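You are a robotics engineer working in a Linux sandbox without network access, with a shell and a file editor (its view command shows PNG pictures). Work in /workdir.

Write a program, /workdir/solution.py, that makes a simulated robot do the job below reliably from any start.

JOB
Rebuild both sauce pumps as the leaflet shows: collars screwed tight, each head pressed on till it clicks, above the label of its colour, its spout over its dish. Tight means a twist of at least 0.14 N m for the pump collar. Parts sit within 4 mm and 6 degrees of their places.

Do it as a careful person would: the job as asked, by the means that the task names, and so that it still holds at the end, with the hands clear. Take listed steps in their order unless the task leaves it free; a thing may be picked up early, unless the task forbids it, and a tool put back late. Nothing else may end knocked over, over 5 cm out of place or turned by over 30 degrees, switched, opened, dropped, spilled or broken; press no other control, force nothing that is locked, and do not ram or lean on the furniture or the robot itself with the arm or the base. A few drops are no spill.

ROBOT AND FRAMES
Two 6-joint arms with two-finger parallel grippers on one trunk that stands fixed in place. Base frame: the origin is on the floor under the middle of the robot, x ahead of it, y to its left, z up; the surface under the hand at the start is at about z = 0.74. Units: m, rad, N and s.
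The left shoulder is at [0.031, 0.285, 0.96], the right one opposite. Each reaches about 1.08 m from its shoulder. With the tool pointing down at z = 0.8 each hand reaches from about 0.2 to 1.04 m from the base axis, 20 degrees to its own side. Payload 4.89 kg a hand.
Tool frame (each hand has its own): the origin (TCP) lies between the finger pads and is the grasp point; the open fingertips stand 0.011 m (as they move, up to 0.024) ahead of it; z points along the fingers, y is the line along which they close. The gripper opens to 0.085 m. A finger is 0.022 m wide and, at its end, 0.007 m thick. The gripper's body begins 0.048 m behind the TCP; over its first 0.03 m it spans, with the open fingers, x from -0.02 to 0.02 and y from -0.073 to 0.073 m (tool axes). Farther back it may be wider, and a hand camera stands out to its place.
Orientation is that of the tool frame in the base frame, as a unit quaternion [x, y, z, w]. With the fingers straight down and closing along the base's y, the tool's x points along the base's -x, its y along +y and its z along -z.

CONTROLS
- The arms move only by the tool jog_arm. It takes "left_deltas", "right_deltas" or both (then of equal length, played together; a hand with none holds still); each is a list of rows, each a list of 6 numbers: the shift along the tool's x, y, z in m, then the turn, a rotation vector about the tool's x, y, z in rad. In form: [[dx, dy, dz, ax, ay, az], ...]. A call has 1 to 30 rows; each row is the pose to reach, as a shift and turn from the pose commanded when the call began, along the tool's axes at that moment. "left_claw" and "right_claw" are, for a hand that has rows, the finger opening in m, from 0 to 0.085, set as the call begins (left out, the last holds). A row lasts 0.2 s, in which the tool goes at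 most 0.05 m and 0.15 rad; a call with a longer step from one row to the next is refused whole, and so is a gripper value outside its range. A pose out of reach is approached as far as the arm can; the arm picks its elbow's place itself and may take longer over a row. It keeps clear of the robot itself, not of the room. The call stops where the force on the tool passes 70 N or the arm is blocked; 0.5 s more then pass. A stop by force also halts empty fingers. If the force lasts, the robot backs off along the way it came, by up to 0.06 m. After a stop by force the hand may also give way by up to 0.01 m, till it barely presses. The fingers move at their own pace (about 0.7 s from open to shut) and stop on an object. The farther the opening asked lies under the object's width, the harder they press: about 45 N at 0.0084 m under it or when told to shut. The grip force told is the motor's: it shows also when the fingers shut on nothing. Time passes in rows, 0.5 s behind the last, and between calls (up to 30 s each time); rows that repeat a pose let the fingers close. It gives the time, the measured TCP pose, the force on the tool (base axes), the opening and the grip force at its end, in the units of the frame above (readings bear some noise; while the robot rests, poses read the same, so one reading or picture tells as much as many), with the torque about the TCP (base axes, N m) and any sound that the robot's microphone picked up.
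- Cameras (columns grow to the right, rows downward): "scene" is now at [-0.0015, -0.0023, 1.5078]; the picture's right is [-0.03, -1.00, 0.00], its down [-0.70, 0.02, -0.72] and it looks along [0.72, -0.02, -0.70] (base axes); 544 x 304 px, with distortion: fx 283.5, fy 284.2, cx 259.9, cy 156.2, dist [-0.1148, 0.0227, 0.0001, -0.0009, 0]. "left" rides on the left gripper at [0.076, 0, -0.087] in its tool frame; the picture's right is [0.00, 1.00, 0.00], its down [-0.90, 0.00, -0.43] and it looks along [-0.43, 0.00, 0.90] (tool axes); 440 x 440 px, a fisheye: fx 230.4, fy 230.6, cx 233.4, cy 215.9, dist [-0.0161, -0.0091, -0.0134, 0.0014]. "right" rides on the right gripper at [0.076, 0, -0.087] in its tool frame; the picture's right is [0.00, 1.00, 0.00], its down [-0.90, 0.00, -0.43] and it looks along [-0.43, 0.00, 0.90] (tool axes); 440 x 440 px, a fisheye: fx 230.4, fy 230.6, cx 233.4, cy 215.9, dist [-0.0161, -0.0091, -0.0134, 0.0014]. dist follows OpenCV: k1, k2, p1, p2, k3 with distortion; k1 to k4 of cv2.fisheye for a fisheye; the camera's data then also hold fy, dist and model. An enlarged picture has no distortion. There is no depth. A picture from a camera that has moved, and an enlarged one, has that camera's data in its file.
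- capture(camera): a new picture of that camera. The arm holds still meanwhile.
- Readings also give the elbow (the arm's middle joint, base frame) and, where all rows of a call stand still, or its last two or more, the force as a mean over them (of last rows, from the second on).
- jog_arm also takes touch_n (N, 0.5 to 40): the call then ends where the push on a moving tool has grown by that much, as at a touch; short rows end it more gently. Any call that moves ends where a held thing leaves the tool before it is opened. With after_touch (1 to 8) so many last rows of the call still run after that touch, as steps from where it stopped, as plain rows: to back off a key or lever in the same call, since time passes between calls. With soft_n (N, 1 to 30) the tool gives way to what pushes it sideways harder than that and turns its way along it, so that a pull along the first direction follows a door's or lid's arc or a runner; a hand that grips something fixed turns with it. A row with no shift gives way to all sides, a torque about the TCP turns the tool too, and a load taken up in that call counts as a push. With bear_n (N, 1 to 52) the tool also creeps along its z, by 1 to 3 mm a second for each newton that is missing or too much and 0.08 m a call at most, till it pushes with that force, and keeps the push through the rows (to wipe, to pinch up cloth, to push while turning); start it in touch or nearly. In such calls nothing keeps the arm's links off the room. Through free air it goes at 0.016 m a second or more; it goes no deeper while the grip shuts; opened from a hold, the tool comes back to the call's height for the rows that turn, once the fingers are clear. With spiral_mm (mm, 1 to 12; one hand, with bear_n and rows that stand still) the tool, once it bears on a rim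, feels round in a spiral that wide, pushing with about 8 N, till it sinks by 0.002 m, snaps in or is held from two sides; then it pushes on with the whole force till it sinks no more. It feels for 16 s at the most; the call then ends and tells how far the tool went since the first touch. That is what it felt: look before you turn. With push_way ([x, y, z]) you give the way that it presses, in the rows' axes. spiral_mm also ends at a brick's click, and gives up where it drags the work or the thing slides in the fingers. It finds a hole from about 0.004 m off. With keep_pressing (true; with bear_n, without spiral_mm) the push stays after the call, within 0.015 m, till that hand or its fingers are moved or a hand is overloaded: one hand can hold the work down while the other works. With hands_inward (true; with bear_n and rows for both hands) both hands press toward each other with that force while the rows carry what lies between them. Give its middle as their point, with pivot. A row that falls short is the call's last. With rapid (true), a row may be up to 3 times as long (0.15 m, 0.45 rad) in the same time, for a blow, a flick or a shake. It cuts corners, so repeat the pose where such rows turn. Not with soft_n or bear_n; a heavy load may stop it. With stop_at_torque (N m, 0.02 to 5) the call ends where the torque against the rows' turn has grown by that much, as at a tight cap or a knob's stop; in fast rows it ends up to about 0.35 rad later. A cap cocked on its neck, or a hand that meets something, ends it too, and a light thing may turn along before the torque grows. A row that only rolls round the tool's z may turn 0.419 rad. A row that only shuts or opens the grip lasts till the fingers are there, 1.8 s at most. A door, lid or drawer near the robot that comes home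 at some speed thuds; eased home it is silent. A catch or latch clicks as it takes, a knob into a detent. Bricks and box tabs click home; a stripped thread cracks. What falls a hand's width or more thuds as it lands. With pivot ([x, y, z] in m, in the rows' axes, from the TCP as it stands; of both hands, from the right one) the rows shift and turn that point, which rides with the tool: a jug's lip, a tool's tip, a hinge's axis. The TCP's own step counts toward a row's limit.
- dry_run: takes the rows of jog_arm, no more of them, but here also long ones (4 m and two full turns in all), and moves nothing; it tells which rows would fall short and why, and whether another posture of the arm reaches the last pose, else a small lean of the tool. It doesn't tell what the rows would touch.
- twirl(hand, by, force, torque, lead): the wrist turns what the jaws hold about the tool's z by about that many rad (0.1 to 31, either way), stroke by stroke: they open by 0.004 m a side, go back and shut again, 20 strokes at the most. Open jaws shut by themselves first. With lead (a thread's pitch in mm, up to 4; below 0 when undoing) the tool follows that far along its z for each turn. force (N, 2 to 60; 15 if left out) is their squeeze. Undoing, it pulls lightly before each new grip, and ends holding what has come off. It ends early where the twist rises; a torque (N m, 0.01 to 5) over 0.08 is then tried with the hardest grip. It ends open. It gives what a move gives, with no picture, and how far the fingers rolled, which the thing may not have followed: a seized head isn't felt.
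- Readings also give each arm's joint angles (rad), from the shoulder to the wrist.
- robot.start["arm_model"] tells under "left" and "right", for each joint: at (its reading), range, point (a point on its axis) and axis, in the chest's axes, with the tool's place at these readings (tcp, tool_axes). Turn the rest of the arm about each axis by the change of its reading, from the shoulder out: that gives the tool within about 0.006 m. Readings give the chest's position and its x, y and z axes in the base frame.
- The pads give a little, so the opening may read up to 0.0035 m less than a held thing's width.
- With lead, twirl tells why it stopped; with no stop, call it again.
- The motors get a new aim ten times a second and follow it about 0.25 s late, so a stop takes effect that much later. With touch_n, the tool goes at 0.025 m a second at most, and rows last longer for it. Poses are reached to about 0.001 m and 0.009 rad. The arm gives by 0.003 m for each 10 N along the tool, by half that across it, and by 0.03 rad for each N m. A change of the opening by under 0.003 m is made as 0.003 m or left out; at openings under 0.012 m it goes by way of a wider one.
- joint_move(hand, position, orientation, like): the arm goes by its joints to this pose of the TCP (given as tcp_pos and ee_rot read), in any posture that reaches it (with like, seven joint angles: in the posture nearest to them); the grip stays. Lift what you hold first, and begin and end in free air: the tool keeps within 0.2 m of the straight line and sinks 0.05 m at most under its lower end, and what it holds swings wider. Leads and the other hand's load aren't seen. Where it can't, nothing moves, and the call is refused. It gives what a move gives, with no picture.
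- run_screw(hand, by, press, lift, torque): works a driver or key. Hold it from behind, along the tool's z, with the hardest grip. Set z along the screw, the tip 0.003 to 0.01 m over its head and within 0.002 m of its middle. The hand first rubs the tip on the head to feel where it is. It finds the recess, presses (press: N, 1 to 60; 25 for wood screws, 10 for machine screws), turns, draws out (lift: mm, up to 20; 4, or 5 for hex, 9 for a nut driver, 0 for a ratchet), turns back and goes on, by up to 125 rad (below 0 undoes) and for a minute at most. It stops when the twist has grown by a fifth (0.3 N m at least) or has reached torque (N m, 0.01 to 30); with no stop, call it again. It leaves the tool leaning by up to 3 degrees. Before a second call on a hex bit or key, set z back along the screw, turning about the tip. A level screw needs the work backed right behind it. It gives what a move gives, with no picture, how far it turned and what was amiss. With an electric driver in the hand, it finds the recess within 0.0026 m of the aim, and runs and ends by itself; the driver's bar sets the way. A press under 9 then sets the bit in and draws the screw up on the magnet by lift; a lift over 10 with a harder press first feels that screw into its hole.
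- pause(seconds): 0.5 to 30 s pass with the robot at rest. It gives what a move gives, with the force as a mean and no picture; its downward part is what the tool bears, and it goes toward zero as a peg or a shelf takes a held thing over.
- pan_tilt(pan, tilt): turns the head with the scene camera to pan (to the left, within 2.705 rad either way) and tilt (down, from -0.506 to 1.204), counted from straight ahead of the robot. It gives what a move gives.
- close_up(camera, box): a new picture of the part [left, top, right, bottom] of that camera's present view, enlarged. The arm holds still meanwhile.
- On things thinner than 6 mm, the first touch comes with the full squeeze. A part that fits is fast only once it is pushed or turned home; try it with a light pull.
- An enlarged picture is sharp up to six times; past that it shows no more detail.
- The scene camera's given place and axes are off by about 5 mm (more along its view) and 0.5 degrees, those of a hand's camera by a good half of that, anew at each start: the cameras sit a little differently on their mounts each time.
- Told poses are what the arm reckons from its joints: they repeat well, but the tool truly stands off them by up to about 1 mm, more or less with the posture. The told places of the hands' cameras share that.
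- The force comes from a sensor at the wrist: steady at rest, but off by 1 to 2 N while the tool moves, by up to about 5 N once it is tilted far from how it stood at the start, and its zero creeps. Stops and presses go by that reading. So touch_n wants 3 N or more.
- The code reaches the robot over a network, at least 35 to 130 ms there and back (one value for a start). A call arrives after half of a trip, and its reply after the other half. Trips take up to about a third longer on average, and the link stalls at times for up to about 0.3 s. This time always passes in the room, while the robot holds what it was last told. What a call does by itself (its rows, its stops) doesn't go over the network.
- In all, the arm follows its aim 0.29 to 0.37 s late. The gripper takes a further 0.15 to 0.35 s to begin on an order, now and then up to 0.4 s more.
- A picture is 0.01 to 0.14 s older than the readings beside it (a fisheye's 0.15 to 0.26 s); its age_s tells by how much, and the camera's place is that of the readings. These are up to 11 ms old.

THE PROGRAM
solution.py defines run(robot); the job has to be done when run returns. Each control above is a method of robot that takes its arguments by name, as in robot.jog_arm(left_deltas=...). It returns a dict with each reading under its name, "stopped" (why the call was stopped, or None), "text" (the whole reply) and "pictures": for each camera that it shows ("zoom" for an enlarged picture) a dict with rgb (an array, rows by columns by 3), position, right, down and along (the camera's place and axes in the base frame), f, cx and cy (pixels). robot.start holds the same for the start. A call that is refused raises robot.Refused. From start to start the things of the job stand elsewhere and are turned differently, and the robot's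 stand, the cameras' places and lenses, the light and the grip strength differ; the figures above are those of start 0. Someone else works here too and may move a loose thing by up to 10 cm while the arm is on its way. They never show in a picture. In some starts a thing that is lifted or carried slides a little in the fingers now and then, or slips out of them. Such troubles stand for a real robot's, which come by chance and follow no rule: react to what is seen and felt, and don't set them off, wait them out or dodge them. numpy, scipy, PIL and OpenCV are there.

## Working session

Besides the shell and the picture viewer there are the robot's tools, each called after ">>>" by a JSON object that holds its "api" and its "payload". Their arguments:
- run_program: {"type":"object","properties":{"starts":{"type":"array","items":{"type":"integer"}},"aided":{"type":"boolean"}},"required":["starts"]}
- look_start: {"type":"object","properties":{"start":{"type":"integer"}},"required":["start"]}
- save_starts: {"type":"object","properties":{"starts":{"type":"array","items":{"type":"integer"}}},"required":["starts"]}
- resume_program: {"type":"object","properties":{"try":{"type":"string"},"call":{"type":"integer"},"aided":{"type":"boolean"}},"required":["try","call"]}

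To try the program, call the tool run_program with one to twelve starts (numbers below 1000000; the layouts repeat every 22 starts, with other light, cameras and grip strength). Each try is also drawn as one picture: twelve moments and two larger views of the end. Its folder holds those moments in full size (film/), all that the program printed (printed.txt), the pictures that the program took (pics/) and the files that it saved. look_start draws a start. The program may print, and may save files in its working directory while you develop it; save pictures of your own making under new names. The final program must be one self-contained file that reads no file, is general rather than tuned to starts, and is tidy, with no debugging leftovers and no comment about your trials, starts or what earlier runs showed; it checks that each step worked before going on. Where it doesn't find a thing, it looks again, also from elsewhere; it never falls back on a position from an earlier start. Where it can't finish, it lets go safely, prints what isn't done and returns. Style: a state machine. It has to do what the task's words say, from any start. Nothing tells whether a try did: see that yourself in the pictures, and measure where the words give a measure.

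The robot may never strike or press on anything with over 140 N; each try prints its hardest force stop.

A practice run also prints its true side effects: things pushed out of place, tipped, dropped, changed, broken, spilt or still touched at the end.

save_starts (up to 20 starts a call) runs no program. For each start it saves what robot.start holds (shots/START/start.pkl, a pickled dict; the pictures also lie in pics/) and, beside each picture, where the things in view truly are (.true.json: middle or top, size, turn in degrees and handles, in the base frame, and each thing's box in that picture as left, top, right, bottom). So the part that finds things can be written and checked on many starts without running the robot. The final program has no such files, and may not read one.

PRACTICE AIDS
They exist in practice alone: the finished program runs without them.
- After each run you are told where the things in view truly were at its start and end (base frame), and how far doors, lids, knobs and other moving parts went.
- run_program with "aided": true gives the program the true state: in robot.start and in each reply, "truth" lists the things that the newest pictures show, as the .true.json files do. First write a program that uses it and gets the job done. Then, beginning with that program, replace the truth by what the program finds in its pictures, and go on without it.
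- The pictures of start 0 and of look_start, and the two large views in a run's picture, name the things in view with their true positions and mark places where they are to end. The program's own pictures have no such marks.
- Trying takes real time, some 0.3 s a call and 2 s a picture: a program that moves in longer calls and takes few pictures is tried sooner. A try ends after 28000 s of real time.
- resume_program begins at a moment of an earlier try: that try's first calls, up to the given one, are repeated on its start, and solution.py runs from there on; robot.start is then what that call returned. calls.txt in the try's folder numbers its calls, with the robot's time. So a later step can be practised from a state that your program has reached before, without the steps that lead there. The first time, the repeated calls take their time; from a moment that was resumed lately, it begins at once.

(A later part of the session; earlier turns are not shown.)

```bash
cd /workdir && cat src/a_geom.py src/b_solids.py src/c_shapes.py src/c_zgripper.py; cat dev/tail.py dev/lg.sh dev/sf.py build.sh
```

```text
import copy
import enum
import functools
import itertools
import math
from collections import Counter
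from typing import NamedTuple

import cv2
import numpy as np
from scipy.spatial import cKDTree
from scipy.spatial.transform import Rotation

MM = 0.001
UP = np.array([0.0, 0.0, 1.0])
HANDS = ("left", "right")


# ---------------------------------------------------------------------------------------------
# Rigid poses, as 4 x 4 matrices
# ---------------------------------------------------------------------------------------------

def pose(shift=(0, 0, 0), turn=(0, 0, 0)):
    out = np.eye(4)
    out[:3, :3] = cv2.Rodrigues(np.asarray(turn, float))[0]
    out[:3, 3] = shift
    return out


def frame(origin, x, y, z):
    out = np.eye(4)
    out[:3] = np.column_stack([x, y, z, origin])
    return out


def turn_x(angle):
    return pose(turn=(angle, 0, 0))


def turn_y(angle):
    return pose(turn=(0, angle, 0))


def turn_z(angle):
    return pose(turn=(0, 0, angle))


def lift(height):
    return pose((0, 0, height))


def inverse(at):
    out = np.eye(4)
    out[:3, :3] = at[:3, :3].T
    out[:3, 3] = -at[:3, 3] @ at[:3, :3]
    return out


def place(at, points):
    return np.asarray(points, float) @ at[:3, :3].T + at[:3, 3]


def local(at, points):
    return (np.asarray(points, float) - at[:3, 3]) @ at[:3, :3]


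def rotation_vector(at):
    return Rotation.from_matrix(at[:3, :3]).as_rotvec()


def length(vectors):
    return np.linalg.norm(vectors, axis=-1)


def unit(vectors):
    return vectors / (length(vectors)[..., None] + 1e-12)


def wrap(angle, period=2 * math.pi):
    return (angle + period / 2) % period - period / 2


def heading(at):
    return math.atan2(at[1, 0], at[0, 0])


def lean(at):
    return math.acos(min(1.0, max(-1.0, at[2, 2])))


def between(start, end):
    """The smallest rotation that carries one direction into another."""
    axis = np.cross(start, end)
    return pose(turn=unit(axis) * math.atan2(length(axis), np.dot(start, end)))


def turned_about(point, turn):
    return pose(point) @ turn @ pose(-np.asarray(point))


POINTING_DOWN = turn_y(math.pi)
# ---------------------------------------------------------------------------------------------
# Solids and shapes
# ---------------------------------------------------------------------------------------------

class Solids:
    """Boxes and cylinders, each with an optional bore along its own z."""

    def __init__(self, frames, halves, rounds, bores):
        self.frames = np.asarray(frames, float).reshape(-1, 4, 4)
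        self.halves = np.asarray(halves, float).reshape(-1, 3)
        self.rounds = np.asarray(rounds, bool)
        self.bores = np.asarray(bores, float)

    def __add__(self, other):
        return Solids(*(np.concatenate(pair) for pair in zip(vars(self).values(), vars(other).values())))

    def moved(self, at):
        return Solids(at @ self.frames, self.halves, self.rounds, self.bores)

    def grown(self, margin):
        return Solids(self.frames, np.maximum(self.halves + margin, 0), self.rounds,
                      np.where(self.bores > 0, self.bores - margin, 0))

    def _inside(self, points):
        return (points[None] - self.frames[:, None, :3, 3]) @ self.frames[:, :3, :3]

    def distance(self, points):
        """Signed distance of each point from the nearest solid, with the bores taken as filled."""
        inside = self._inside(points)
        over = np.abs(inside) - self.halves[:, None]
        over[self.rounds, :, 0] = length(inside[self.rounds, :, :2]) - self.halves[self.rounds, :1]
        over[self.rounds, :, 1] = -1.0
        return (length(np.maximum(over, 0)) + np.minimum(over.max(axis=2), 0)).min(axis=0, initial=1.0)

    def gap(self, points, limit):
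        """The least distance from the points, or the limit if none comes nearer."""
        centre = self.frames[:, :3, 3]
        extent = (np.abs(self.frames[:, :3, :3]) * self.halves[:, None]).sum(axis=2) + limit
        for axis in (2, 1, 0):
            values = points[:, axis]
            points = points[(values > (centre - extent)[:, axis].min()) & (values < (centre + extent)[:, axis].max())]
        near = (np.abs(points - centre[:, None]) < extent[:, None]).all(axis=2)
        which = near.any(axis=1)
        close = Solids(self.frames[which], self.halves[which], self.rounds[which], self.bores[which])
        return close.distance(points[near.any(axis=0)]).min(initial=limit)

    def bottom(self):
        """Height of the lowest point."""
        sag = np.abs(self.frames[:, 2, :3]) * self.halves
        across = np.where(self.rounds, np.hypot(sag[:, 0], sag[:, 1]), sag[:, 0] + sag[:, 1])
        return (self.frames[:, 2, 3] - across - sag[:, 2]).min()

    def hide(self, eye, points):
        """Which of the points cannot be seen from the eye."""
        start = self._inside(points)
        way = self._inside(eye[None]) - start + 1e-9
        half = self.halves[:, None]
        ends = np.stack([(-half - start) / way, (half - start) / way])
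        enter, leave = ends.min(axis=0).max(axis=2), ends.max(axis=0).min(axis=2)
        rate = (way[..., :2] ** 2).sum(axis=2)
        middle = -(start[..., :2] * way[..., :2]).sum(axis=2) / rate
        miss = (start[..., :2] ** 2).sum(axis=2) / rate - middle ** 2
        outer = np.where(self.rounds[:, None], np.sqrt(np.maximum(half[..., 0] ** 2 / rate - miss, 0)), np.inf)
        inner = np.sqrt(np.maximum(self.bores[:, None] ** 2 / rate - miss, 0))
        enter = np.maximum(np.maximum(enter, middle - outer), 0)
        leave = np.minimum(np.minimum(leave, middle + outer), 1)
        return ((enter < leave) & ((enter < middle - inner) | (leave > middle + inner))).any(axis=0)

    def skin(self, spacing=4 * MM):
        """Points spread over the outer surfaces."""
        out = []
        for at, half, is_round in zip(self.frames, self.halves, self.rounds):
            axes = [np.linspace(-1, 1, 2 + int(2 * h / spacing)) for h in half]
            grid = np.stack(np.meshgrid(*axes), axis=-1).reshape(-1, 3)
            grid = grid[np.abs(grid).max(axis=1) == 1]
            if is_round:
                grid[:, :2] = unit(grid[:, :2]) * np.abs(grid[:, :2]).max(axis=1, keepdims=True)
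            out.append(place(at, grid * half))
        return np.concatenate(out)


NOTHING = Solids([], [], [], [])


def box(x, y, z, bore=0.0):
    """A box over three ranges, in millimetres like all dimensions of shapes."""
    spans = np.array([x, y, z], float) * MM
    return Solids(pose(spans.mean(axis=1)), np.ptp(spans, axis=1) / 2, [False], [bore * MM])


def tube(radius, z, bore=0.0, at=(0, 0)):
    half = np.array([radius, radius, abs(z[1] - z[0]) / 2])
    return Solids(pose(np.array([*at, sum(z) / 2]) * MM), half * MM, [True], [bore * MM])


def bar(start, end, radius):
    way = np.subtract(end, start).astype(float)
    return tube(radius, (0, length(way))).moved(pose(np.multiply(start, MM)) @ between(UP, way))


def edge(points, tangents, wire):
    """Rows of point, tangent and wire radius. A wire shows as a contour on either side."""
    sides = (wire, -wire) if wire else (0.0,)
    return np.concatenate([np.column_stack([points * MM, unit(tangents), np.full(len(points), side * MM)])
                           for side in sides])


def line(start, end, count, wire=0.0):
    way = np.subtract(end, start).astype(float)
    return edge(start + way * ((np.arange(count) + 0.5) / count)[:, None], np.tile(way, (count, 1)), wire)


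def oblong(x, y, z, count):
    corners = [(x[0], y[0], z), (x[1], y[0], z), (x[1], y[1], z), (x[0], y[1], z)]
    return np.concatenate([line(corners[i - 1], corners[i], count) for i in range(4)])


def circle(radius, z, count, wire=0.0, at=(0, 0)):
    angles = (np.arange(count) + 0.5) * 2 * math.pi / count
    cos, sin = np.cos(angles), np.sin(angles)
    return edge(np.column_stack([at[0] + radius * cos, at[1] + radius * sin, np.full(count, z)]),
                np.column_stack([-sin, cos, np.zeros(count)]), wire)


def globe(radius, z, count):
    """A sphere's contour, as wires through its middle in directions that spread evenly."""
    rise, angles = (np.arange(count) + 0.5) / count * 0.6, np.arange(count) * math.pi * (3 - math.sqrt(5))
    flat = np.sqrt(1 - rise ** 2)
    return edge(np.tile((0.0, 0.0, z), (count, 1)), np.column_stack([flat * np.cos(angles), flat * np.sin(angles), rise]), radius)
class Shape:
    """What a thing takes up and the edges it shows, in its own frame: z up, origin underneath."""

    def __init__(self, solids, edges, spacing=4 * MM, **colours):
        self.solids = sum(solids, NOTHING)
        self.edges = np.concatenate(edges)
        self.colours = {name: np.concatenate(rows)[:, :3] for name, rows in colours.items()}
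        self.skin = self.solids.skin(spacing)
        self.core = self.solids.grown(-2.5 * MM).skin(2 * spacing)


def sides(radius, z, count):
    return line((0, 0, z[0]), (0, 0, z[1]), count, radius)


def rack_shape(flip):
    cups = [(21, 33, 17, (31.5 * flip, 75)), (17, 16, 13, (-32.5 * flip, 75)), (9, 11, 6, (-32.5 * flip, 4)),
            (7, 20, 0, (31.5 * flip, 4)), (10, 18, 0, (-32.5 * flip, -71)), (5.5, 32, 0, (-32.5 * flip, -71)),
            (6, 12, 0, (39.5 * flip, -81))]
    return Shape([box((-62, 62), (-102, 102), (0, 8))] + [tube(r, (8, top), bore, at) for r, top, bore, at in cups],
                 [oblong((-61.5, 61.5), (-102, 102), 7, 20)]
                 + [circle(bore or r, top, 16, at=at) for r, top, bore, at in cups],
                 light=[line((0, -20, 8), (0, 60, 8), 3), oblong((-54, 54), (-94, 94), 8, 5)])


def head_shape(colour):
    return Shape([tube(19.8, (30, 43.5)), tube(17.3, (43.5, 46)), tube(11, (0, 30)),
                  bar((0, -11, 21.5), (0, -98, 21.5), 4), bar((0, -98, 21.5), (0, -100, 6), 4)],
                 [circle(17.35, 43.5, 40, 2.5), circle(20, 31.3, 40), sides(20, (32, 43), 4), sides(11, (1, 24), 6),
                  circle(11, 0, 16), line((0, -14, 21.5), (0, -92, 21.5), 20, 3.95)],
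                 **{colour: [circle(15, 42, 12)]})


DISH = Shape([tube(26.2, (13, 17), 23.7), tube(24.5, (3, 13), 23.2), tube(23.7, (0, 3))],
             [circle(26.2, 17, 48), circle(23.7, 17, 48), circle(21.75, 3.1, 24)],
             dark=[circle(10, 12, 4), circle(20, 15, 10)])
LID = Shape([box((-52, 52), (-64, 64), (7, 10.8), 16), box((-44, 44), (-54, 54), (0, 7), 20),
             box((-20, 20), (19, 24), (11, 26)), box((-20, 20), (-24, -19), (11, 26))],
            [oblong((-52, 52), (-64, 64), 10.8, 24), circle(16, 10.8, 32),
             line((-20, 24, 26), (20, 24, 26), 8), line((-20, -24, 26), (20, -24, 26), 8)],
            light=[circle(35, 11, 4), oblong((-45, 45), (-57, 57), 11, 4)])
BARREL = Shape([tube(15, (8, 120), 12), tube(14.2, (120, 122), 13.3), tube(11, (0, 8)), box((-18, 18), (-18, 18), (88, 92.7), 12)],
               [circle(14.4, 122.3, 32), circle(13.35, 122.3, 32), oblong((-18, 18), (-18, 18), 92.7, 10),
                sides(15.5, (10, 85), 14), circle(15.5, 7.2, 24), sides(15.2, (95, 118), 4)],
               light=[circle(20, 91, 4)] + [circle(13, z, 4) for z in (15, 45, 110)])
BALL = Shape([tube(7.2, (4, 12)), tube(4.5, (1.2, 14.8)), tube(1.5, (0, 16))], [globe(8, 8, 34)], spot=[circle(3, 9, 4)], glint=[circle(0.5, 13, 4)])
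SPRING = Shape([tube(11.2, (0, 49.5), 9.7)],
               [circle(11.1, 49, 32), circle(9.7, 49.5, 32), circle(11.1, 0.8, 32), sides(11.05, (3, 47), 16)],
               wiry=[circle(7, z, 4) for z in (5, 15, 25, 35, 45)])
PISTON = Shape([tube(11.3, (2, 18.7)), tube(9.5, (0, 2)), tube(6, (18.7, 87.3)), tube(4.7, (87.3, 89.3))],
               [circle(4.8, 89.3, 20), circle(5.95, 87.3, 16), circle(11.4, 18.7, 28), circle(11.4, 11, 28), circle(11.7, 7, 28),
                sides(6, (22, 85), 12), sides(11.25, (3, 18), 6)],
               dark=[circle(8.5, 14, 6)], light=[circle(1.5, 87, 3)])
COLLAR = Shape([tube(20.7, (0, 17.3), 6.6)], [circle(20.95, 17.4, 90), circle(6.7, 17.4, 28), circle(20.95, 0.5, 45)],
               dark=[circle(11, 17, 6), circle(17, 17, 8)])
CREAM_HEAD, RED_HEAD = head_shape("light"), head_shape("red")
LEAFLET = Shape([box((-210, 210), (0, 3), (3, 297)).moved(turn_x(-0.47)), box((-210, 210), (137, 195), (0, 265))],
                [line((-210, 0, 2), (210, 0, 2), 40)] + [line((x, 0, 2), (x, 60, 120), 8) for x in (-210, 210)],
                spacing=12 * MM, light=[line((-30, y, 2 * y), (x, y, 2 * y), 4) for y in (3, 40) for x in (210, -210)],
                blue=[line((-210, -8, 0), (210, -8, 0), 7)] + [line((x, 0, 0), (x, 30, 0), 5) for x in (-222, 222)])
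STAND = Shape([box((-112, 112), (-31, -22), (0, 105)), box((-112, 112), (94, 103), (0, 105)),
               box((-112, -102), (-22, 94), (0, 105)), box((102, 112), (-22, 94), (0, 105)),
               box((-10, 10), (-22, 94), (0, 105)), box((-112, 112), (-103, 94), (0, 12)),
               tube(29.5, (12, 15), 26, (-56, -66.5)), tube(29.5, (12, 15), 26, (56, -66.5))],
              [oblong((-112, 112), (-31, 103), 104.7, 20), oblong((-102, -10), (-22, 94), 104.7, 12),
               oblong((10, 102), (-22, 94), 104.7, 12), line((-112, -103, 11.5), (112, -103, 11.5), 20),
               line((-112, -103, 11.5), (-112, -31, 11.5), 10), line((112, -103, 11.5), (112, -31, 11.5), 10)]
              + [circle(radius, 14.5, 24, at=(x, -66.5)) for x in (-56, 56) for radius in (26.5, 29.5)],
              spacing=6 * MM, light=[line((0, 0, 105), (0, 90, 105), 5), oblong((-107, 107), (-26.5, 98.5), 105, 5),
                     line((-100, -96, 12), (100, -96, 12), 6)])
RACKS = [rack_shape(1), rack_shape(-1)]
# ---------------------------------------------------------------------------------------------
# The robot's body
# ---------------------------------------------------------------------------------------------

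WIDE_OPEN = 0.085
CAMERA_PITCH = math.asin(0.43)
CAMERA = pose((0.076, 0, -0.087)) @ turn_y(-CAMERA_PITCH) @ turn_z(math.pi / 2)
CAMERA_BODY = box((35, 112), (-26, 26), (-140, -76))

PAD_EDGES = np.concatenate([
    line((11.45, 43.9, -25), (11.45, 43.9, 6), 12), line((11.45, 49, -25), (11.45, 49, 6), 12),
    line((11.45, 44.5, -26.7), (11.45, 48.5, -26.7), 8), line((11.45, 44, 6.9), (11.45, 48.5, 6.9), 8),
    line((-10.55, 42.5, -25), (-10.55, 42.5, 3), 16), line((-10.55, 42.8, -26.65), (-10.55, 44, -26.65), 5),
    line((6.95, 56.3, -21), (6.95, 56.3, -11), 6), line((6.95, 53, 4.8), (6.95, 54.2, 4.8), 4),
    line((6.95, 45, -26.65), (6.95, 48, -26.65), 5)])
OPEN_PADS = Shape([tube(38, (-120, -80))], [PAD_EDGES, PAD_EDGES * [1, -1, 1, 1, -1, 1, 1]])


def fingertips(opening):
    """How far the fingertips stand ahead of the tool point."""
    return math.sqrt(0.0571 ** 2 - (opening / 2 - 0.0052) ** 2) - 0.0327


@functools.lru_cache(maxsize=None)
def fingers(opening):
    """The parts of the hand that its camera sees, in the tool frame."""
    half, tip = opening / 2 / MM, fingertips(opening) / MM
    return sum((box(x, sorted(side * value for value in y), z) for side in (1, -1) for x, y, z in (
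        ((-11, 11), (half, half + 7), (tip - 38, tip)),
        ((-8, 8), (half + 7, half + 14), (tip - 38, tip - 5)),
        ((-20, 20), (half + 1, half + 15), (tip - 52, tip - 35)),
        ((-20, 20), (half + 1, 55 + half / 2), (-85, tip - 44)))), box((-20, 20), (-38, 38), (-80, -48)))


@functools.lru_cache(maxsize=None)
def gripper(opening):
    """The hand without its camera, in the tool frame."""
    half, tip = opening / 2 / MM, fingertips(opening) / MM
    links = [box((-20, 20), sorted((side * max(0.0, half / 2 - 4), side * (half + 1))), (-85, tip - 44)) for side in (1, -1)]
    return sum(links, fingers(opening) + tube(44, (-305, -72)) + box((-63, -30), (-28, 28), (-130, -70)))


class Arm:
    """Closed-form inverse kinematics, elbow up. The left arm is the right one's mirror image."""

    def __init__(self, model, chest):
        point, axis = np.array(model["point"]), np.array(model["axis"])
        self.mirror = np.array([1.0, math.copysign(1.0, axis[0, 2]), 1.0])
        self.base = point[0] + chest
        self.range = np.array(model["range"])[[0, 1, 3, 4, 5, 6]] + (0.08, -0.08)
        self.upper = length(np.cross(point[3] - point[1], axis[1]))
        self.fore = length(np.cross(point[4] - point[3], axis[1]))
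        self.link = abs((point[6] - point[5]) @ axis[5])
        self.offset = abs((point[5] - point[0]) @ axis[1])
        self.hand = abs((np.array(model["tcp"]) - point[5]) @ axis[6])

    def solve(self, tool):
        """Joint angles for a tool pose. Beyond its reach the arm comes out stretched."""
        x, z = (tool[:3, 0] * self.mirror).tolist(), (tool[:3, 2] * self.mirror).tolist()
        wx, wy, wz = ((tool[:3, 3] - self.base - self.hand * tool[:3, 2]) * self.mirror).tolist()
        pan = math.atan2(wy, wx) - math.asin(self.offset / max(math.hypot(wx, wy), self.offset))
        c, s = math.cos(pan), math.sin(pan)
        bend = math.acos(min(1.0, max(-1.0, c * z[1] - s * z[0])))
        pitch = math.atan2(-c * z[0] - s * z[1], -z[2])
        link = (c * math.cos(pitch), s * math.cos(pitch), -math.sin(pitch))
        out, up = c * wx + s * wy - self.link * math.cos(pitch), wz - self.link * link[2]
        cosine = min(1.0, max(-1.0, (out ** 2 + up ** 2 - self.upper ** 2 - self.fore ** 2) / (2 * self.upper * self.fore)))
        elbow = math.acos(cosine)
        raised = math.atan2(out, up) - math.atan2(self.fore * math.sin(elbow), self.upper + self.fore * cosine)
        across = (link[1] * z[2] - link[2] * z[1], link[2] * z[0] - link[0] * z[2], link[0] * z[1] - link[1] * z[0])
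        roll = math.atan2(sum(a * b for a, b in zip(x, across)), -sum(a * b for a, b in zip(x, link)))
        return pan, raised, elbow, raised + elbow - pitch, bend, roll

    def strain(self, tool, elbow=0.3):
        """How awkward a tool pose is; infinite where the arm cannot or should not take it."""
        joints = self.solve(tool)
        if (not elbow <= joints[2] < 2.6 or not 0.5 < joints[4] < math.pi - 0.5 or tool[1, 3] * self.mirror[1] > 0.36
                or not all(low < angle < high for angle, (low, high) in zip(joints, self.range.tolist()))):
            return math.inf
        return max(0.0, 0.7 - joints[2]) + 0.03 * abs(joints[5]) + max(0.0, abs(joints[5]) - 2.6)

    def links(self, tool):
        """The wrist and the forearm."""
        pan, raised, elbow, flex = self.solve(tool)[:4]
        out = np.array([math.cos(pan), math.sin(pan), 0.0]) * self.mirror
        aside = np.array([-math.sin(pan), math.cos(pan), 0.0]) * self.mirror
        link = out * math.cos(raised + elbow - flex) - UP * math.sin(raised + elbow - flex)
        fore = out * math.sin(raised + elbow) + UP * math.cos(raised + elbow)
        middle = tool[:3, 3] - self.hand * tool[:3, 2] - self.link * link
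        frames = [frame(middle + 0.05 * link, aside, np.cross(link, aside), link),
                  frame(middle - 0.07 * aside, link, np.cross(aside, link), aside),
                  frame(middle - self.offset * aside - self.fore / 2 * fore, aside, np.cross(fore, aside), fore)]
        return Solids(frames, [(0.045, 0.045, 0.11), (0.048, 0.048, 0.125), (0.052, 0.052, self.fore / 2)], [True] * 3, [0] * 3)

    def line(self, start, goal, step=0.044, turn=0.135):
        """Poses along a straight move, rolled the way that keeps the last joint in its range."""
        swing = between(start[:3, 2], goal[:3, 2])
        swung = swing @ start
        swung[:3, 3] = goal[:3, 3]
        first = self.solve(start)[5]
        roll = (self.solve(goal)[5] - first - wrap(self.solve(swung)[5] - first)) * self.mirror[1]
        swing = rotation_vector(swing)
        count = max(1, math.ceil(max(length(goal[:3, 3] - start[:3, 3]) / step, math.hypot(length(swing), roll) / turn)))
        poses = []
        for share in np.arange(1, count + 1) / count:
            poses.append(pose(turn=swing * share) @ start @ turn_z(roll * share))
            poses[-1][:3, 3] = start[:3, 3] * (1 - share) + goal[:3, 3] * share
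        return poses


# ===== development only: logging =====
import time as _time, pickle as _pickle, traceback as _tb
_LOG=open('log.txt','w'); _FITS=[]; _S={'t':0.0,'n':0,'pic':0,'state':'','job':None,'truth':[]}; _T0=_time.time()
def _v(a,k=1,d=1): return '['+' '.join('%.*f'%(d,x*k) for x in np.ravel(a))+']'
def _log(*a): _LOG.write(' '.join(map(str,a))+'\n'); _LOG.flush()
class _Robot:
    def __init__(s,r): s._r=r; s.start=r.start; s.Refused=r.Refused
    def __getattr__(s,name):
        def call(**kw):
            r=getattr(s._r,name)(**kw); _S['n']+=1; _S['t']=r.get('time_s',_S['t'])
            if name=='close_up':
                _S['pic']+=1; r['pictures']['zoom']['num']=_S['n']
            if r.get('truth'): _S['truth']=r['truth']
            if name!='close_up':
                h=kw.get('hand') or ('left' if 'left_deltas' in kw else 'right'); o={k:v for k,v in kw.items() if 'deltas' not in k and k!='rapid'}
                extra=[l[:110] for l in r['text'].split('\n') if any(w in l for w in('heard','reach','other arm','rolled','strokes','short','since'))]
                if _S['state'] not in('survey','calibrate') or extra or r['stopped']:
                  _log('      #%d %.0fs %s %s n%d'%(_S['n'],_S['t'],name[:5],h[0],len(kw.get(h+'_deltas',[]))),o or '',_v(r[h+'_tcp_pos'],1000),'F',_v(r[h+'_contact_force']),'T',_v(r[h+'_wrist_torque'],1,2),'w%.1f'%(r[h+'_grip_width']*1000),(r['stopped'] or '')[:60],extra or '')
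            return r
        return call
_vi=View.__init__
def _vinit(s,picture,*a,**k): _vi(s,picture,*a,**k); s.num=picture.get('num'); s.rgb=picture['rgb']
View.__init__=_vinit
_NAMES={id(k.shape):n for n,k in KINDS.items()}; _NAMES[id(OPEN_PADS)]='pads'
_TN={'dish':'drip dish','lid':'pump lid','barrel':'pump barrel','ball':'valve ball','spring':'pump spring','piston':'pump piston','collar':'pump collar','red head':'red pump head','cream head':'cream pump head','stand':'twin pump stand'}
_TC={'dish':(0,0,8.5),'lid':(0,0,13),'barrel':(0,0,61),'ball':(0,0,8),'spring':(0,0,25),'piston':(0,0,44.5),'collar':(0,0,8.5),'red head':(0,-42,23),'cream head':(0,-42,23),'stand':(0,0,52.5)}
_PICS={}
_OPT=eval('''@OPT@''')
_fi=Fit.__init__
def _finit(s,shape,guess,views,play,pivot=None,around=NOTHING,reach=6*MM):
    _fi(s,shape,guess,views,play,pivot,around,reach)
    if _S['state']=='survey' : return
    n=_NAMES[id(shape)]; pv=guess if pivot is None else pivot; d=inverse(pv)@s.pose@inverse(guess)@pv; e=''
    if n in _TN:
        c=place(s.pose,np.array(_TC[n])*MM); T=[t for t in _S['truth'] if t['name']==_TN[n]]
        if T:
            t=min(T,key=lambda t:length(c-t['centre'])); e='err'+_v(c-t['centre'],1000)+' yaw %.1f/%s tilt %.1f/%s'%(math.degrees(heading(s.pose)),t['yaw'],math.degrees(lean(s.pose)),t.get('tilt',0))
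    _log('    fit%d %s %s m%.2f n%d'%(len(_FITS),n,[v.num for v in views],s.match,s.count),'d',_v(d[:3,3],1000),_v(rotation_vector(d),57.3),'at',_v(s.pose[:3,3]-(0,0,TABLE),1000),e)
    for v in views:
        if v.num not in _PICS: _PICS[v.num]=cv2.imencode('.png',np.asarray(v.rgb,np.uint8))[1]
    _FITS.append(dict(name=n,state=_S['state'],guess=guess,play=play,pivot=pivot,around=vars(around),reach=reach,pose=s.pose,match=s.match,count=s.count,
        views=[dict(num=v.num,f=v.focal,centre=v.centre,camera=v.camera,blockers=vars(v.blockers)) for v in views],truth=_S['truth']))
Fit.__init__=_finit
def _wrapstate(name):
    f=getattr(Job,name)
    def g(s):
        _S['state']=name; p=s.plan
        _log('%s %.0fs (real %.0f)'%(name.upper(),_S['t'],_time.time()-_T0), '' if not p or name not in('approach','recover') else '%s %s pitch %.0f at %s -> %s %s cost %.2f'%(p.thing.kind.name,p.hand,math.degrees(p.grasp.pitch),_v(p.thing.pose[:3,3],1000,0),p.seat,_v(p.goal[:3,3],1000,0),p.cost))
        try: r=f(s)
        except Exception as e: _log('  !! TROUBLE',repr(e)); raise
        if name=='tighten' and _OPT.get('strip'):
            h=s.hand; h.move(h.tool@lift(.05))
            for tq in (.3,.4,.55,.75,1.0): h.read(s.robot.twirl(hand=h.name,by=3.0,force=15.0,torque=tq,lead=3.0))
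            h.move(backed(h.tool))
        if name=='survey':
            _log('  '+'; '.join('%s %s %.2f%s'%(t.kind.name,_v(t.centre(),1000,0),t.score,' lying' if lean(t.pose)>.5 else '') for t in s.world.things))
            _S.setdefault('worlds',[]).append(([(t.kind.name,t.pose,t.score) for t in s.world.things],s.world.top))
        return r
    setattr(Job,name,g)
for _s in State:
    if _s is not State.DONE: _wrapstate(_s.name.lower())
_sinit=Search.__init__
def _search_init(s,views,*a):
    _S.setdefault('surveys',[]).append([dict(num=v.num,f=v.focal,centre=v.centre,camera=v.camera,blockers=vars(v.blockers)) for v in views])
    for v in views: _PICS[v.num]=cv2.imencode('.png',np.asarray(v.rgb,np.uint8))[1]
    _sinit(s,views,*a)
Search.__init__=_search_init
import random as _random
_mv=Hand.move
def _move(s,*corners):
    job=_S['job']
    if job.taken and _S['state']=='carry' and job.plan.seat and _random.random()<_OPT.get('drop',0) and _S.get('drops',0)<_OPT.get('most',6):
        path=s.path(corners); k=_random.randrange(len(path)); _S['drops']=_S.get('drops',0)+1
        if k>2: jog({s:path[:k-2]})
        jog({s:path[max(0,k-2):k+2]},**{s.name+'_claw':job.plan.grasp.opening})
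        _log('  DROP',job.plan.thing.kind.name,_v(job.held_pose()[:3,3]-(0,0,TABLE),1000,0),'stand-rel',_v(local(job.world.stand.pose,job.held_pose()[:3,3]),1000,0))
        s.set_opening(0.0)
        raise Trouble('practice drop of '+job.plan.thing.kind.name)
    return _mv(s,*corners)
Hand.move=_move
def run(robot):
    try: _S['job']=Job(_Robot(robot)); _S['job'].run()
    except Exception: _log(_tb.format_exc()); print(_tb.format_exc()[-700:])
    print('sim %.0f s, real %.0f s, %d calls, %d pics'%(_S['t'],_time.time()-_T0,_S['n'],_S['pic']))
    _pickle.dump(dict(fits=_FITS,pics=_PICS,surveys=_S.get('surveys'),worlds=_S.get('worlds')),open('fits.pkl','wb'))
#!/bin/bash
# lg.sh RUN PATTERN [lines after=20] [occurrence=1] [lines before=0]: compact excerpt of a log
f=$(ls -d /workdir/runs/*$1)/log.txt; n=$(grep -n -E "$2" $f | sed -n "${4:-1}p" | cut -d: -f1)
sed -n "$((n-${5:-0})),\$p" $f | grep -v -E "jog_a . n[0-9]+ +\[.*w[0-9.]+ *$" | grep -v -E "^(CHOOSE|AIM|GRIP|CARRY|RELEASE|INSERT|INSPECT)" | head -${3:-20} | sed -E "s/ \(real [0-9]+\)//; s/^ +//; s/jog_a //; s/stopped in row ([0-9]+) \([a-z ]+\): the force on the tool.*/TOUCH/; s/'(left|right)_claw': //; s/'touch_n': /t/; s/ T \[[^]]*\]//; s/ pump//; s/ cost.*//" | cut -c1-${W:-165}
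"""sf.py RUN fit-numbers...: draws fits (guess red, result green)"""
from lib import *
import glob
SHAPES={n:k.shape for n,k in KINDS.items()}; SHAPES['pads']=OPEN_PADS
def load(run): return pickle.load(open(glob.glob(f'/workdir/runs/*{run}/fits.pkl')[0],'rb'))
def solids(d): return Solids(*d.values())
def mkview(D,v):
    w=View(dict(rgb=cv2.imdecode(D['pics'][v['num']],1),f=v['f'],cx=v['centre'][0]+.5,cy=v['centre'][1]+.5),v['camera'],solids(v['blockers'])); w.num=v['num']; return w
if __name__=='__main__':
    ims=[]; raw='raw' in sys.argv
    for a in sys.argv[1:]:
        if a=='raw': continue
        if 'start' in a: D=load(a); continue
        f=D['fits'][int(a)]
        for v in f['views']:
            w=mkview(D,v); im=draw(w,[] if raw else [(SHAPES[f['name']],f['guess'],(255,0,0)),(SHAPES[f['name']],f['pose'],(0,255,0))],around=solids(f['around']))
            cv2.putText(im,'%s %s %.2f'%(a,f['name'],f['match']),(4,16),0,0.55,(255,255,0),2); ims.append(im)
    save(ims,cols=min(len(ims),4 if len(ims)>6 else 3),size=440 if len(ims)<=6 else 360)
#!/bin/bash
# build.sh [dev]  -> solution.py
cd /workdir
python3 - "$@" <<'P'
import glob,sys
parts=[open(f).read().strip('\n') for f in sorted(glob.glob('src/*.py'))]
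s='\n\n\n'.join(parts)+'\n'
if 'dev' in sys.argv: s+=open('dev/tail.py').read().replace('@OPT@','dict(%s)'%','.join(sys.argv[2:]))
open('solution.py','w').write(s); compile(s,'solution.py','exec'); print(len(s.split('\n')),'lines')
P
```

```bash
cd /workdir && dev/lg.sh 015_start2 TROUBLE 22 1 14; echo ----; dev/lg.sh 015_start2 TROUBLE 24 2 24
```

```text
fit29 dish [107] m0.00 n0 d [0.0 -0.0 0.0] [0.0 0.0 0.0] at [866.3 -36.9 11.6] err[0.3 -0.9 0.1] yaw -79.9/99.0 tilt 0.3/0
fit30 dish [109] m0.79 n114 d [-0.6 0.1 -0.7] [0.1 0.3 -0.0] at [865.8 -36.7 10.9] err[-0.2 -0.7 -0.6] yaw -79.9/99.0 tilt 0.2/0
APPROACH 190s lid left pitch 0 at [849 255 740] -> lid of the left [764 -30 837]
#110 192s l n1 {0.06} [449.8 619.5 1120.5] F [0.4 0.1 -0.2] w60.4  
fit31 lid [113] m0.20 n123 d [-5.2 5.0 0.6] [0.1 -0.5 0.5] at [843.7 260.0 0.8] err[54.6 2.0 0.8] yaw 91.2/-88.0 tilt 0.8/0
fit32 lid [115] m0.24 n144 d [-12.1 5.0 -0.5] [-0.1 -0.3 0.8] at [836.9 260.0 -0.2] err[47.8 2.0 -0.2] yaw 91.6/-88.0 tilt 0.6/0
fit33 lid [117] m0.24 n144 d [-12.3 4.8 -0.6] [0.1 -0.3 1.2] at [836.6 259.7 -0.4] err[47.5 1.8 -0.4] yaw 91.9/-88.0 tilt 0.6/0
!! TROUBLE Trouble('the lid is not where it was')
RECOVER 205s lid left pitch 0 at [849 255 740] -> lid of the left [764 -30 837]
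#118 206s pause r n0 {'seconds': 1.0} [449.1 -618.0 1121.8] F [-0.3 0.2 0.0] w64.0  
#119 208s l n1 {0.06} [871.8 355.9 941.6] F [0.6 -1.2 0.1] w60.4  
SURVEY 208s 
stand [804 24 792] 0.56; dish [866 -37 760] 0.60; dish [875 74 760] 0.61; leaflet [1149 -56 873] 0.78; left rack [792 404 757] 0.47; right rack [791 -305 757] 0.50; 
APPROACH 228s lid left pitch 0 at [789 258 740] -> lid of the left [764 -29 838]
fit34 lid [147] m0.64 n127 d [-0.1 0.1 -0.4] [-0.4 -0.4 -0.0] at [788.9 258.1 -0.4] err[-0.2 0.2 -0.4] yaw 91.8/-88.0 tilt 0.5/0
#148 248s l n8 {t6.0} [788.8 258.8 774.5] F [-0.2 0.1 0.3] w60.4  
#149 250s l n1 {0.0} [788.8 258.8 774.5] F [-0.2 -0.3 0.5] w48.1  
fit35 stand [152] m0.62 n158 d [-0.6 0.4 -0.1] [-0.0 0.0 -0.0] at [803.9 22.9 -0.1] err[-0.1 -1.1 0.4] yaw 85.3/85.0 tilt 0.0/0
fit36 lid [154] m0.59 n102 d [-0.3 -0.1 -0.1] [0.1 -0.0 0.0] at [763.0 -29.2 117.8] err[-0.0 -0.2 0.8] yaw 85.5/-94.0 tilt 0.2/0
fit37 lid [154] m0.59 n102 d [-0.6 -0.0 0.1] [0.1 0.1 -0.1] at [763.0 -29.5 117.6] err[-0.0 -0.5 0.6] yaw 85.6/-94.0 tilt 0.1/0
fit38 lid [154] m0.59 n103 d [-0.5 -0.0 0.0] [0.1 0.1 -0.1] at [763.0 -29.3 117.7] err[0.0 -0.3 0.7] yaw 85.5/-94.0 tilt 0.1/0
fit39 stand [152, 154] m0.61 n205 d [0.1 0.1 -0.1] [-0.0 0.0 -0.1] at [803.9 22.9 -0.1] err[-0.1 -1.0 0.4] yaw 85.3/85.0 tilt 0.0/0
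----
#314 561s l n10 {t6.0} [774.6 82.3 969.3] F [1.1 -1.9 1.9] w12.0 TOUCH
fit118 barrel [317] m0.24 n37 d [-3.4 -2.8 -18.6] [-0.0 -0.0 -0.0] at [784.1 81.6 50.7] err[10.9 -2.1 8.1] yaw 86.1/-5.0 tilt 49.9/0
fit119 barrel [317, 319] m0.26 n60 d [-1.4 -3.4 -18.8] [-0.0 -0.0 0.1] at [784.9 83.8 50.5] err[11.8 0.1 7.9] yaw 86.2/-5.0 tilt 49.9/0
fit120 piston [321] m0.66 n103 d [1.1 0.0 0.5] [0.1 -0.0 -0.1] at [782.6 80.2 154.6] err[-0.3 0.2 0.1] yaw -19.6/100.0 tilt 0.2/0
fit121 piston [321] m0.66 n103 d [1.4 -0.0 0.1] [0.1 -0.3 -0.1] at [782.5 80.2 154.9] err[-0.6 0.3 0.4] yaw -19.6/100.0 tilt 0.2/0
fit122 piston [321] m0.67 n103 d [1.5 0.0 -0.0] [0.1 -0.4 -0.1] at [782.5 80.2 154.9] err[-0.7 0.4 0.4] yaw -19.6/100.0 tilt 0.3/0
fit123 barrel [317, 321] m0.00 n0 d [-0.1 0.0 -39.7] [0.0 -0.0 -0.0] at [782.6 80.4 21.0] err[10.6 -1.6 -21.6] yaw 86.4/-5.0 tilt 49.8/0
#322 570s l n10 {t6.0} [779.5 82.2 969.5] F [1.1 -1.7 1.6] w11.6 TOUCH
fit124 barrel [325] m0.00 n0 d [-0.1 0.0 -39.7] [0.0 -0.0 -0.0] at [782.6 80.4 21.0] err[10.6 -1.6 -21.6] yaw 86.4/-5.0 tilt 49.8/0
fit125 barrel [325, 327] m0.00 n0 d [2.8 -1.0 -16.6] [-0.1 -0.1 0.0] at [786.1 87.1 83.7] err[12.7 3.0 18.2] yaw 86.5/-5.0 tilt 74.3/0
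fit126 barrel [325, 327, 329] m0.00 n0 d [2.7 -1.0 -16.6] [-0.1 -0.1 0.0] at [786.2 87.1 83.7] err[12.7 3.0 18.2] yaw 86.5/-5.0 tilt 74.3/0
!! TROUBLE Trouble('the place for the piston of the right is not to be seen')
RECOVER 576s piston left pitch -20 at [1010 198 741] -> piston of the right [783 80 835]
#330 578s pause r n0 {'seconds': 1.0} [449.8 -619.8 1119.7] F [-0.1 -0.3 0.2] w24.3  
fit127 piston [332] m0.70 n103 d [1.2 -0.0 0.4] [0.0 0.0 -0.0] at [1010.8 196.8 23.9] err[-0.3 -0.2 0.4] yaw -0.1/121.0 tilt 0.2/0
fit128 piston [332] m0.71 n103 d [1.6 -0.0 -0.2] [0.0 -0.4 -0.0] at [1010.6 196.8 24.3] err[-0.8 -0.2 0.8] yaw -0.1/121.0 tilt 0.5/0
fit129 piston [332] m0.71 n103 d [1.8 -0.0 -0.4] [0.0 -0.5 -0.0] at [1010.6 196.8 24.4] err[-0.9 -0.2 0.9] yaw -0.1/121.0 tilt 0.6/0
#333 583s l n6 {t6.0} [1008.0 197.3 826.8] F [1.3 -1.6 1.9] w11.6 TOUCH
#334 584s l n1 {0.024} [1008.0 197.2 826.7] F [1.3 -1.6 0.8] w24.3  
fit130 piston [336] m0.69 n125 d [-0.4 0.1 0.3] [-0.0 -0.1 0.0] at [1010.2 197.3 0.6] err[-0.7 -0.7 0.1] yaw -0.1/121.0 tilt 0.2/0
APPROACH 586s piston left pitch -20 at [1010 197 741] -> piston of the right [772 82 835]
fit131 piston [338] m0.69 n124 d [-0.1 0.0 -0.1] [-0.0 -0.1 0.0] at [1010.1 197.4 0.5] err[-0.9 -0.6 -0.0] yaw -0.1/121.0 tilt 0.1/0
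#339 591s l n8 {t6.0} [1006.2 198.8 826.4] F [0.9 -1.6 0.3] w24.3  
#340 593s l n1 {0.0} [1006.2 198.8 826.4] F [1.2 -1.6 0.8] w12.0  
```

```bash
cd /workdir && W=190 dev/lg.sh 015_start2 "APPROACH.*piston of the right" 36 1 0; grep -n "barrel" runs/015_start2/log.txt | grep -v "tilt [0-9.]*/0$" | head -20 | cut -c1-200
```

```text
APPROACH 537s piston left pitch -20 at [1010 197 740] -> piston of the right [772 82 835]
#303 539s l n1 {0.024} [449.9 620.1 1120.0] F [0.4 0.1 0.0] w23.6  
fit112 piston [306] m0.70 n125 d [0.4 0.7 0.8] [-0.0 0.0 -0.0] at [1010.1 197.7 0.9] err[0.2 -0.4 1.4] yaw -0.0/115.0 tilt 0.1/0
#307 552s l n9 {t6.0} [1006.7 198.1 826.5] F [1.6 -2.0 0.6] w23.6  
#308 553s l n1 {0.0} [1006.7 198.0 826.6] F [1.6 -2.2 0.8] w12.0  
fit113 barrel [311] m0.27 n48 d [-0.6 -2.2 -9.6] [0.0 -0.0 -0.1] at [778.7 82.3 32.4] err[6.2 -0.4 3.0] yaw 85.9/-5.0 tilt 30.3/0
fit114 piston [313] m0.66 n103 d [1.0 -0.0 0.5] [0.2 0.0 -0.1] at [777.2 80.4 154.0] err[0.2 -0.2 0.5] yaw -19.5/96.0 tilt 0.5/1
fit115 piston [313] m0.66 n103 d [1.2 -0.0 0.2] [0.2 -0.1 -0.1] at [777.1 80.4 154.2] err[-0.1 -0.1 0.7] yaw -19.5/96.0 tilt 0.6/1
fit116 piston [313] m0.66 n101 d [1.3 -0.0 0.1] [0.2 -0.2 -0.1] at [777.0 80.5 154.2] err[-0.2 -0.1 0.7] yaw -19.5/96.0 tilt 0.6/1
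fit117 barrel [311, 313] m0.26 n29 d [-2.5 -0.3 -18.7] [-0.0 -0.0 -0.1] at [781.3 82.8 50.7] err[8.1 -0.9 8.0] yaw 86.1/-5.0 tilt 49.9/0
#314 561s l n10 {t6.0} [774.6 82.3 969.3] F [1.1 -1.9 1.9] w12.0 TOUCH
fit118 barrel [317] m0.24 n37 d [-3.4 -2.8 -18.6] [-0.0 -0.0 -0.0] at [784.1 81.6 50.7] err[10.9 -2.1 8.1] yaw 86.1/-5.0 tilt 49.9/0
fit119 barrel [317, 319] m0.26 n60 d [-1.4 -3.4 -18.8] [-0.0 -0.0 0.1] at [784.9 83.8 50.5] err[11.8 0.1 7.9] yaw 86.2/-5.0 tilt 49.9/0
fit120 piston [321] m0.66 n103 d [1.1 0.0 0.5] [0.1 -0.0 -0.1] at [782.6 80.2 154.6] err[-0.3 0.2 0.1] yaw -19.6/100.0 tilt 0.2/0
fit121 piston [321] m0.66 n103 d [1.4 -0.0 0.1] [0.1 -0.3 -0.1] at [782.5 80.2 154.9] err[-0.6 0.3 0.4] yaw -19.6/100.0 tilt 0.2/0
fit122 piston [321] m0.67 n103 d [1.5 0.0 -0.0] [0.1 -0.4 -0.1] at [782.5 80.2 154.9] err[-0.7 0.4 0.4] yaw -19.6/100.0 tilt 0.3/0
fit123 barrel [317, 321] m0.00 n0 d [-0.1 0.0 -39.7] [0.0 -0.0 -0.0] at [782.6 80.4 21.0] err[10.6 -1.6 -21.6] yaw 86.4/-5.0 tilt 49.8/0
#322 570s l n10 {t6.0} [779.5 82.2 969.5] F [1.1 -1.7 1.6] w11.6 TOUCH
fit124 barrel [325] m0.00 n0 d [-0.1 0.0 -39.7] [0.0 -0.0 -0.0] at [782.6 80.4 21.0] err[10.6 -1.6 -21.6] yaw 86.4/-5.0 tilt 49.8/0
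fit125 barrel [325, 327] m0.00 n0 d [2.8 -1.0 -16.6] [-0.1 -0.1 0.0] at [786.1 87.1 83.7] err[12.7 3.0 18.2] yaw 86.5/-5.0 tilt 74.3/0
fit126 barrel [325, 327, 329] m0.00 n0 d [2.7 -1.0 -16.6] [-0.1 -0.1 0.0] at [786.2 87.1 83.7] err[12.7 3.0 18.2] yaw 86.5/-5.0 tilt 74.3/0
!! TROUBLE Trouble('the place for the piston of the right is not to be seen')
RECOVER 576s piston left pitch -20 at [1010 198 741] -> piston of the right [783 80 835]
#330 578s pause r n0 {'seconds': 1.0} [449.8 -619.8 1119.7] F [-0.1 -0.3 0.2] w24.3  
fit127 piston [332] m0.70 n103 d [1.2 -0.0 0.4] [0.0 0.0 -0.0] at [1010.8 196.8 23.9] err[-0.3 -0.2 0.4] yaw -0.1/121.0 tilt 0.2/0
fit128 piston [332] m0.71 n103 d [1.6 -0.0 -0.2] [0.0 -0.4 -0.0] at [1010.6 196.8 24.3] err[-0.8 -0.2 0.8] yaw -0.1/121.0 tilt 0.5/0
fit129 piston [332] m0.71 n103 d [1.8 -0.0 -0.4] [0.0 -0.5 -0.0] at [1010.6 196.8 24.4] err[-0.9 -0.2 0.9] yaw -0.1/121.0 tilt 0.6/0
#333 583s l n6 {t6.0} [1008.0 197.3 826.8] F [1.3 -1.6 1.9] w11.6 TOUCH
#334 584s l n1 {0.024} [1008.0 197.2 826.7] F [1.3 -1.6 0.8] w24.3  
fit130 piston [336] m0.69 n125 d [-0.4 0.1 0.3] [-0.0 -0.1 0.0] at [1010.2 197.3 0.6] err[-0.7 -0.7 0.1] yaw -0.1/121.0 tilt 0.2/0
APPROACH 586s piston left pitch -20 at [1010 197 741] -> piston of the right [772 82 835]
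fit131 piston [338] m0.69 n124 d [-0.1 0.0 -0.1] [-0.0 -0.1 0.0] at [1010.1 197.4 0.5] err[-0.9 -0.6 -0.0] yaw -0.1/121.0 tilt 0.1/0
#339 591s l n8 {t6.0} [1006.2 198.8 826.4] F [0.9 -1.6 0.3] w24.3  
#340 593s l n1 {0.0} [1006.2 198.8 826.4] F [1.2 -1.6 0.8] w12.0  
fit132 barrel [343] m0.00 n0 d [-0.1 0.0 -39.7] [0.0 -0.0 -0.0] at [782.6 80.4 21.0] err[10.6 -1.6 -21.6] yaw 86.4/-5.0 tilt 49.8/0
fit133 barrel [343, 345] m0.00 n0 d [-0.1 0.0 -39.7] [0.0 -0.0 -0.0] at [782.6 80.4 21.0] err[10.6 -1.6 -21.6] yaw 86.4/-5.0 tilt 49.8/0
7:  stand [878 39 793] 0.56; leaflet [1150 -58 873] 0.73; left rack [791 403 756] 0.46; right rack [791 -306 757] 0.46; lid [849 255 753] 0.64; lid [937 -188 753] 0.62; red head [597 -280 763] 0.50; b
144:  stand [804 24 792] 0.56; dish [866 -37 760] 0.60; dish [875 74 760] 0.61; leaflet [1149 -56 873] 0.78; left rack [792 404 757] 0.47; right rack [791 -305 757] 0.50; lid [789 258 753] 0.66; lid [
197:APPROACH 292s (real 285) barrel right pitch 0 at [898 -424 739] -> barrel of the left pump [762 -30 761] cost 0.08
210:    fit50 barrel [183] m0.59 n103 d [0.4 -0.0 0.2] [-0.3 -0.0 -0.4] at [764.5 -30.6 135.9] err[-0.7 -1.0 -0.1] yaw -4.1/-94.0 tilt 0.4/1
211:    fit51 barrel [183] m0.59 n103 d [0.4 -0.0 0.2] [-0.3 -0.1 -0.4] at [764.5 -30.6 135.9] err[-0.7 -1.0 -0.1] yaw -4.1/-94.0 tilt 0.4/1
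212:    fit52 barrel [183] m0.59 n103 d [0.4 -0.0 0.2] [-0.3 -0.1 -0.4] at [764.5 -30.6 135.9] err[-0.7 -1.0 -0.1] yaw -4.1/-94.0 tilt 0.4/1
222:APPROACH 319s (real 310) barrel left pitch -20 at [1018 354 740] -> barrel of the right pump [772 82 761] cost 0.99
236:    fit57 barrel [198] m0.65 n112 d [-0.1 -0.0 -0.2] [-0.1 0.0 0.5] at [772.5 81.7 136.8] err[-0.6 0.2 -0.2] yaw 85.1/-5.0 tilt 0.5/1
237:    fit58 barrel [198] m0.65 n112 d [-0.1 -0.0 -0.3] [-0.1 0.0 0.5] at [772.4 81.7 136.9] err[-0.7 0.2 -0.1] yaw 85.0/-5.0 tilt 0.5/1
238:    fit59 barrel [198] m0.65 n112 d [-0.0 -0.0 -0.3] [-0.1 -0.0 0.5] at [772.4 81.7 136.9] err[-0.7 0.2 -0.1] yaw 85.0/-5.0 tilt 0.5/1
```

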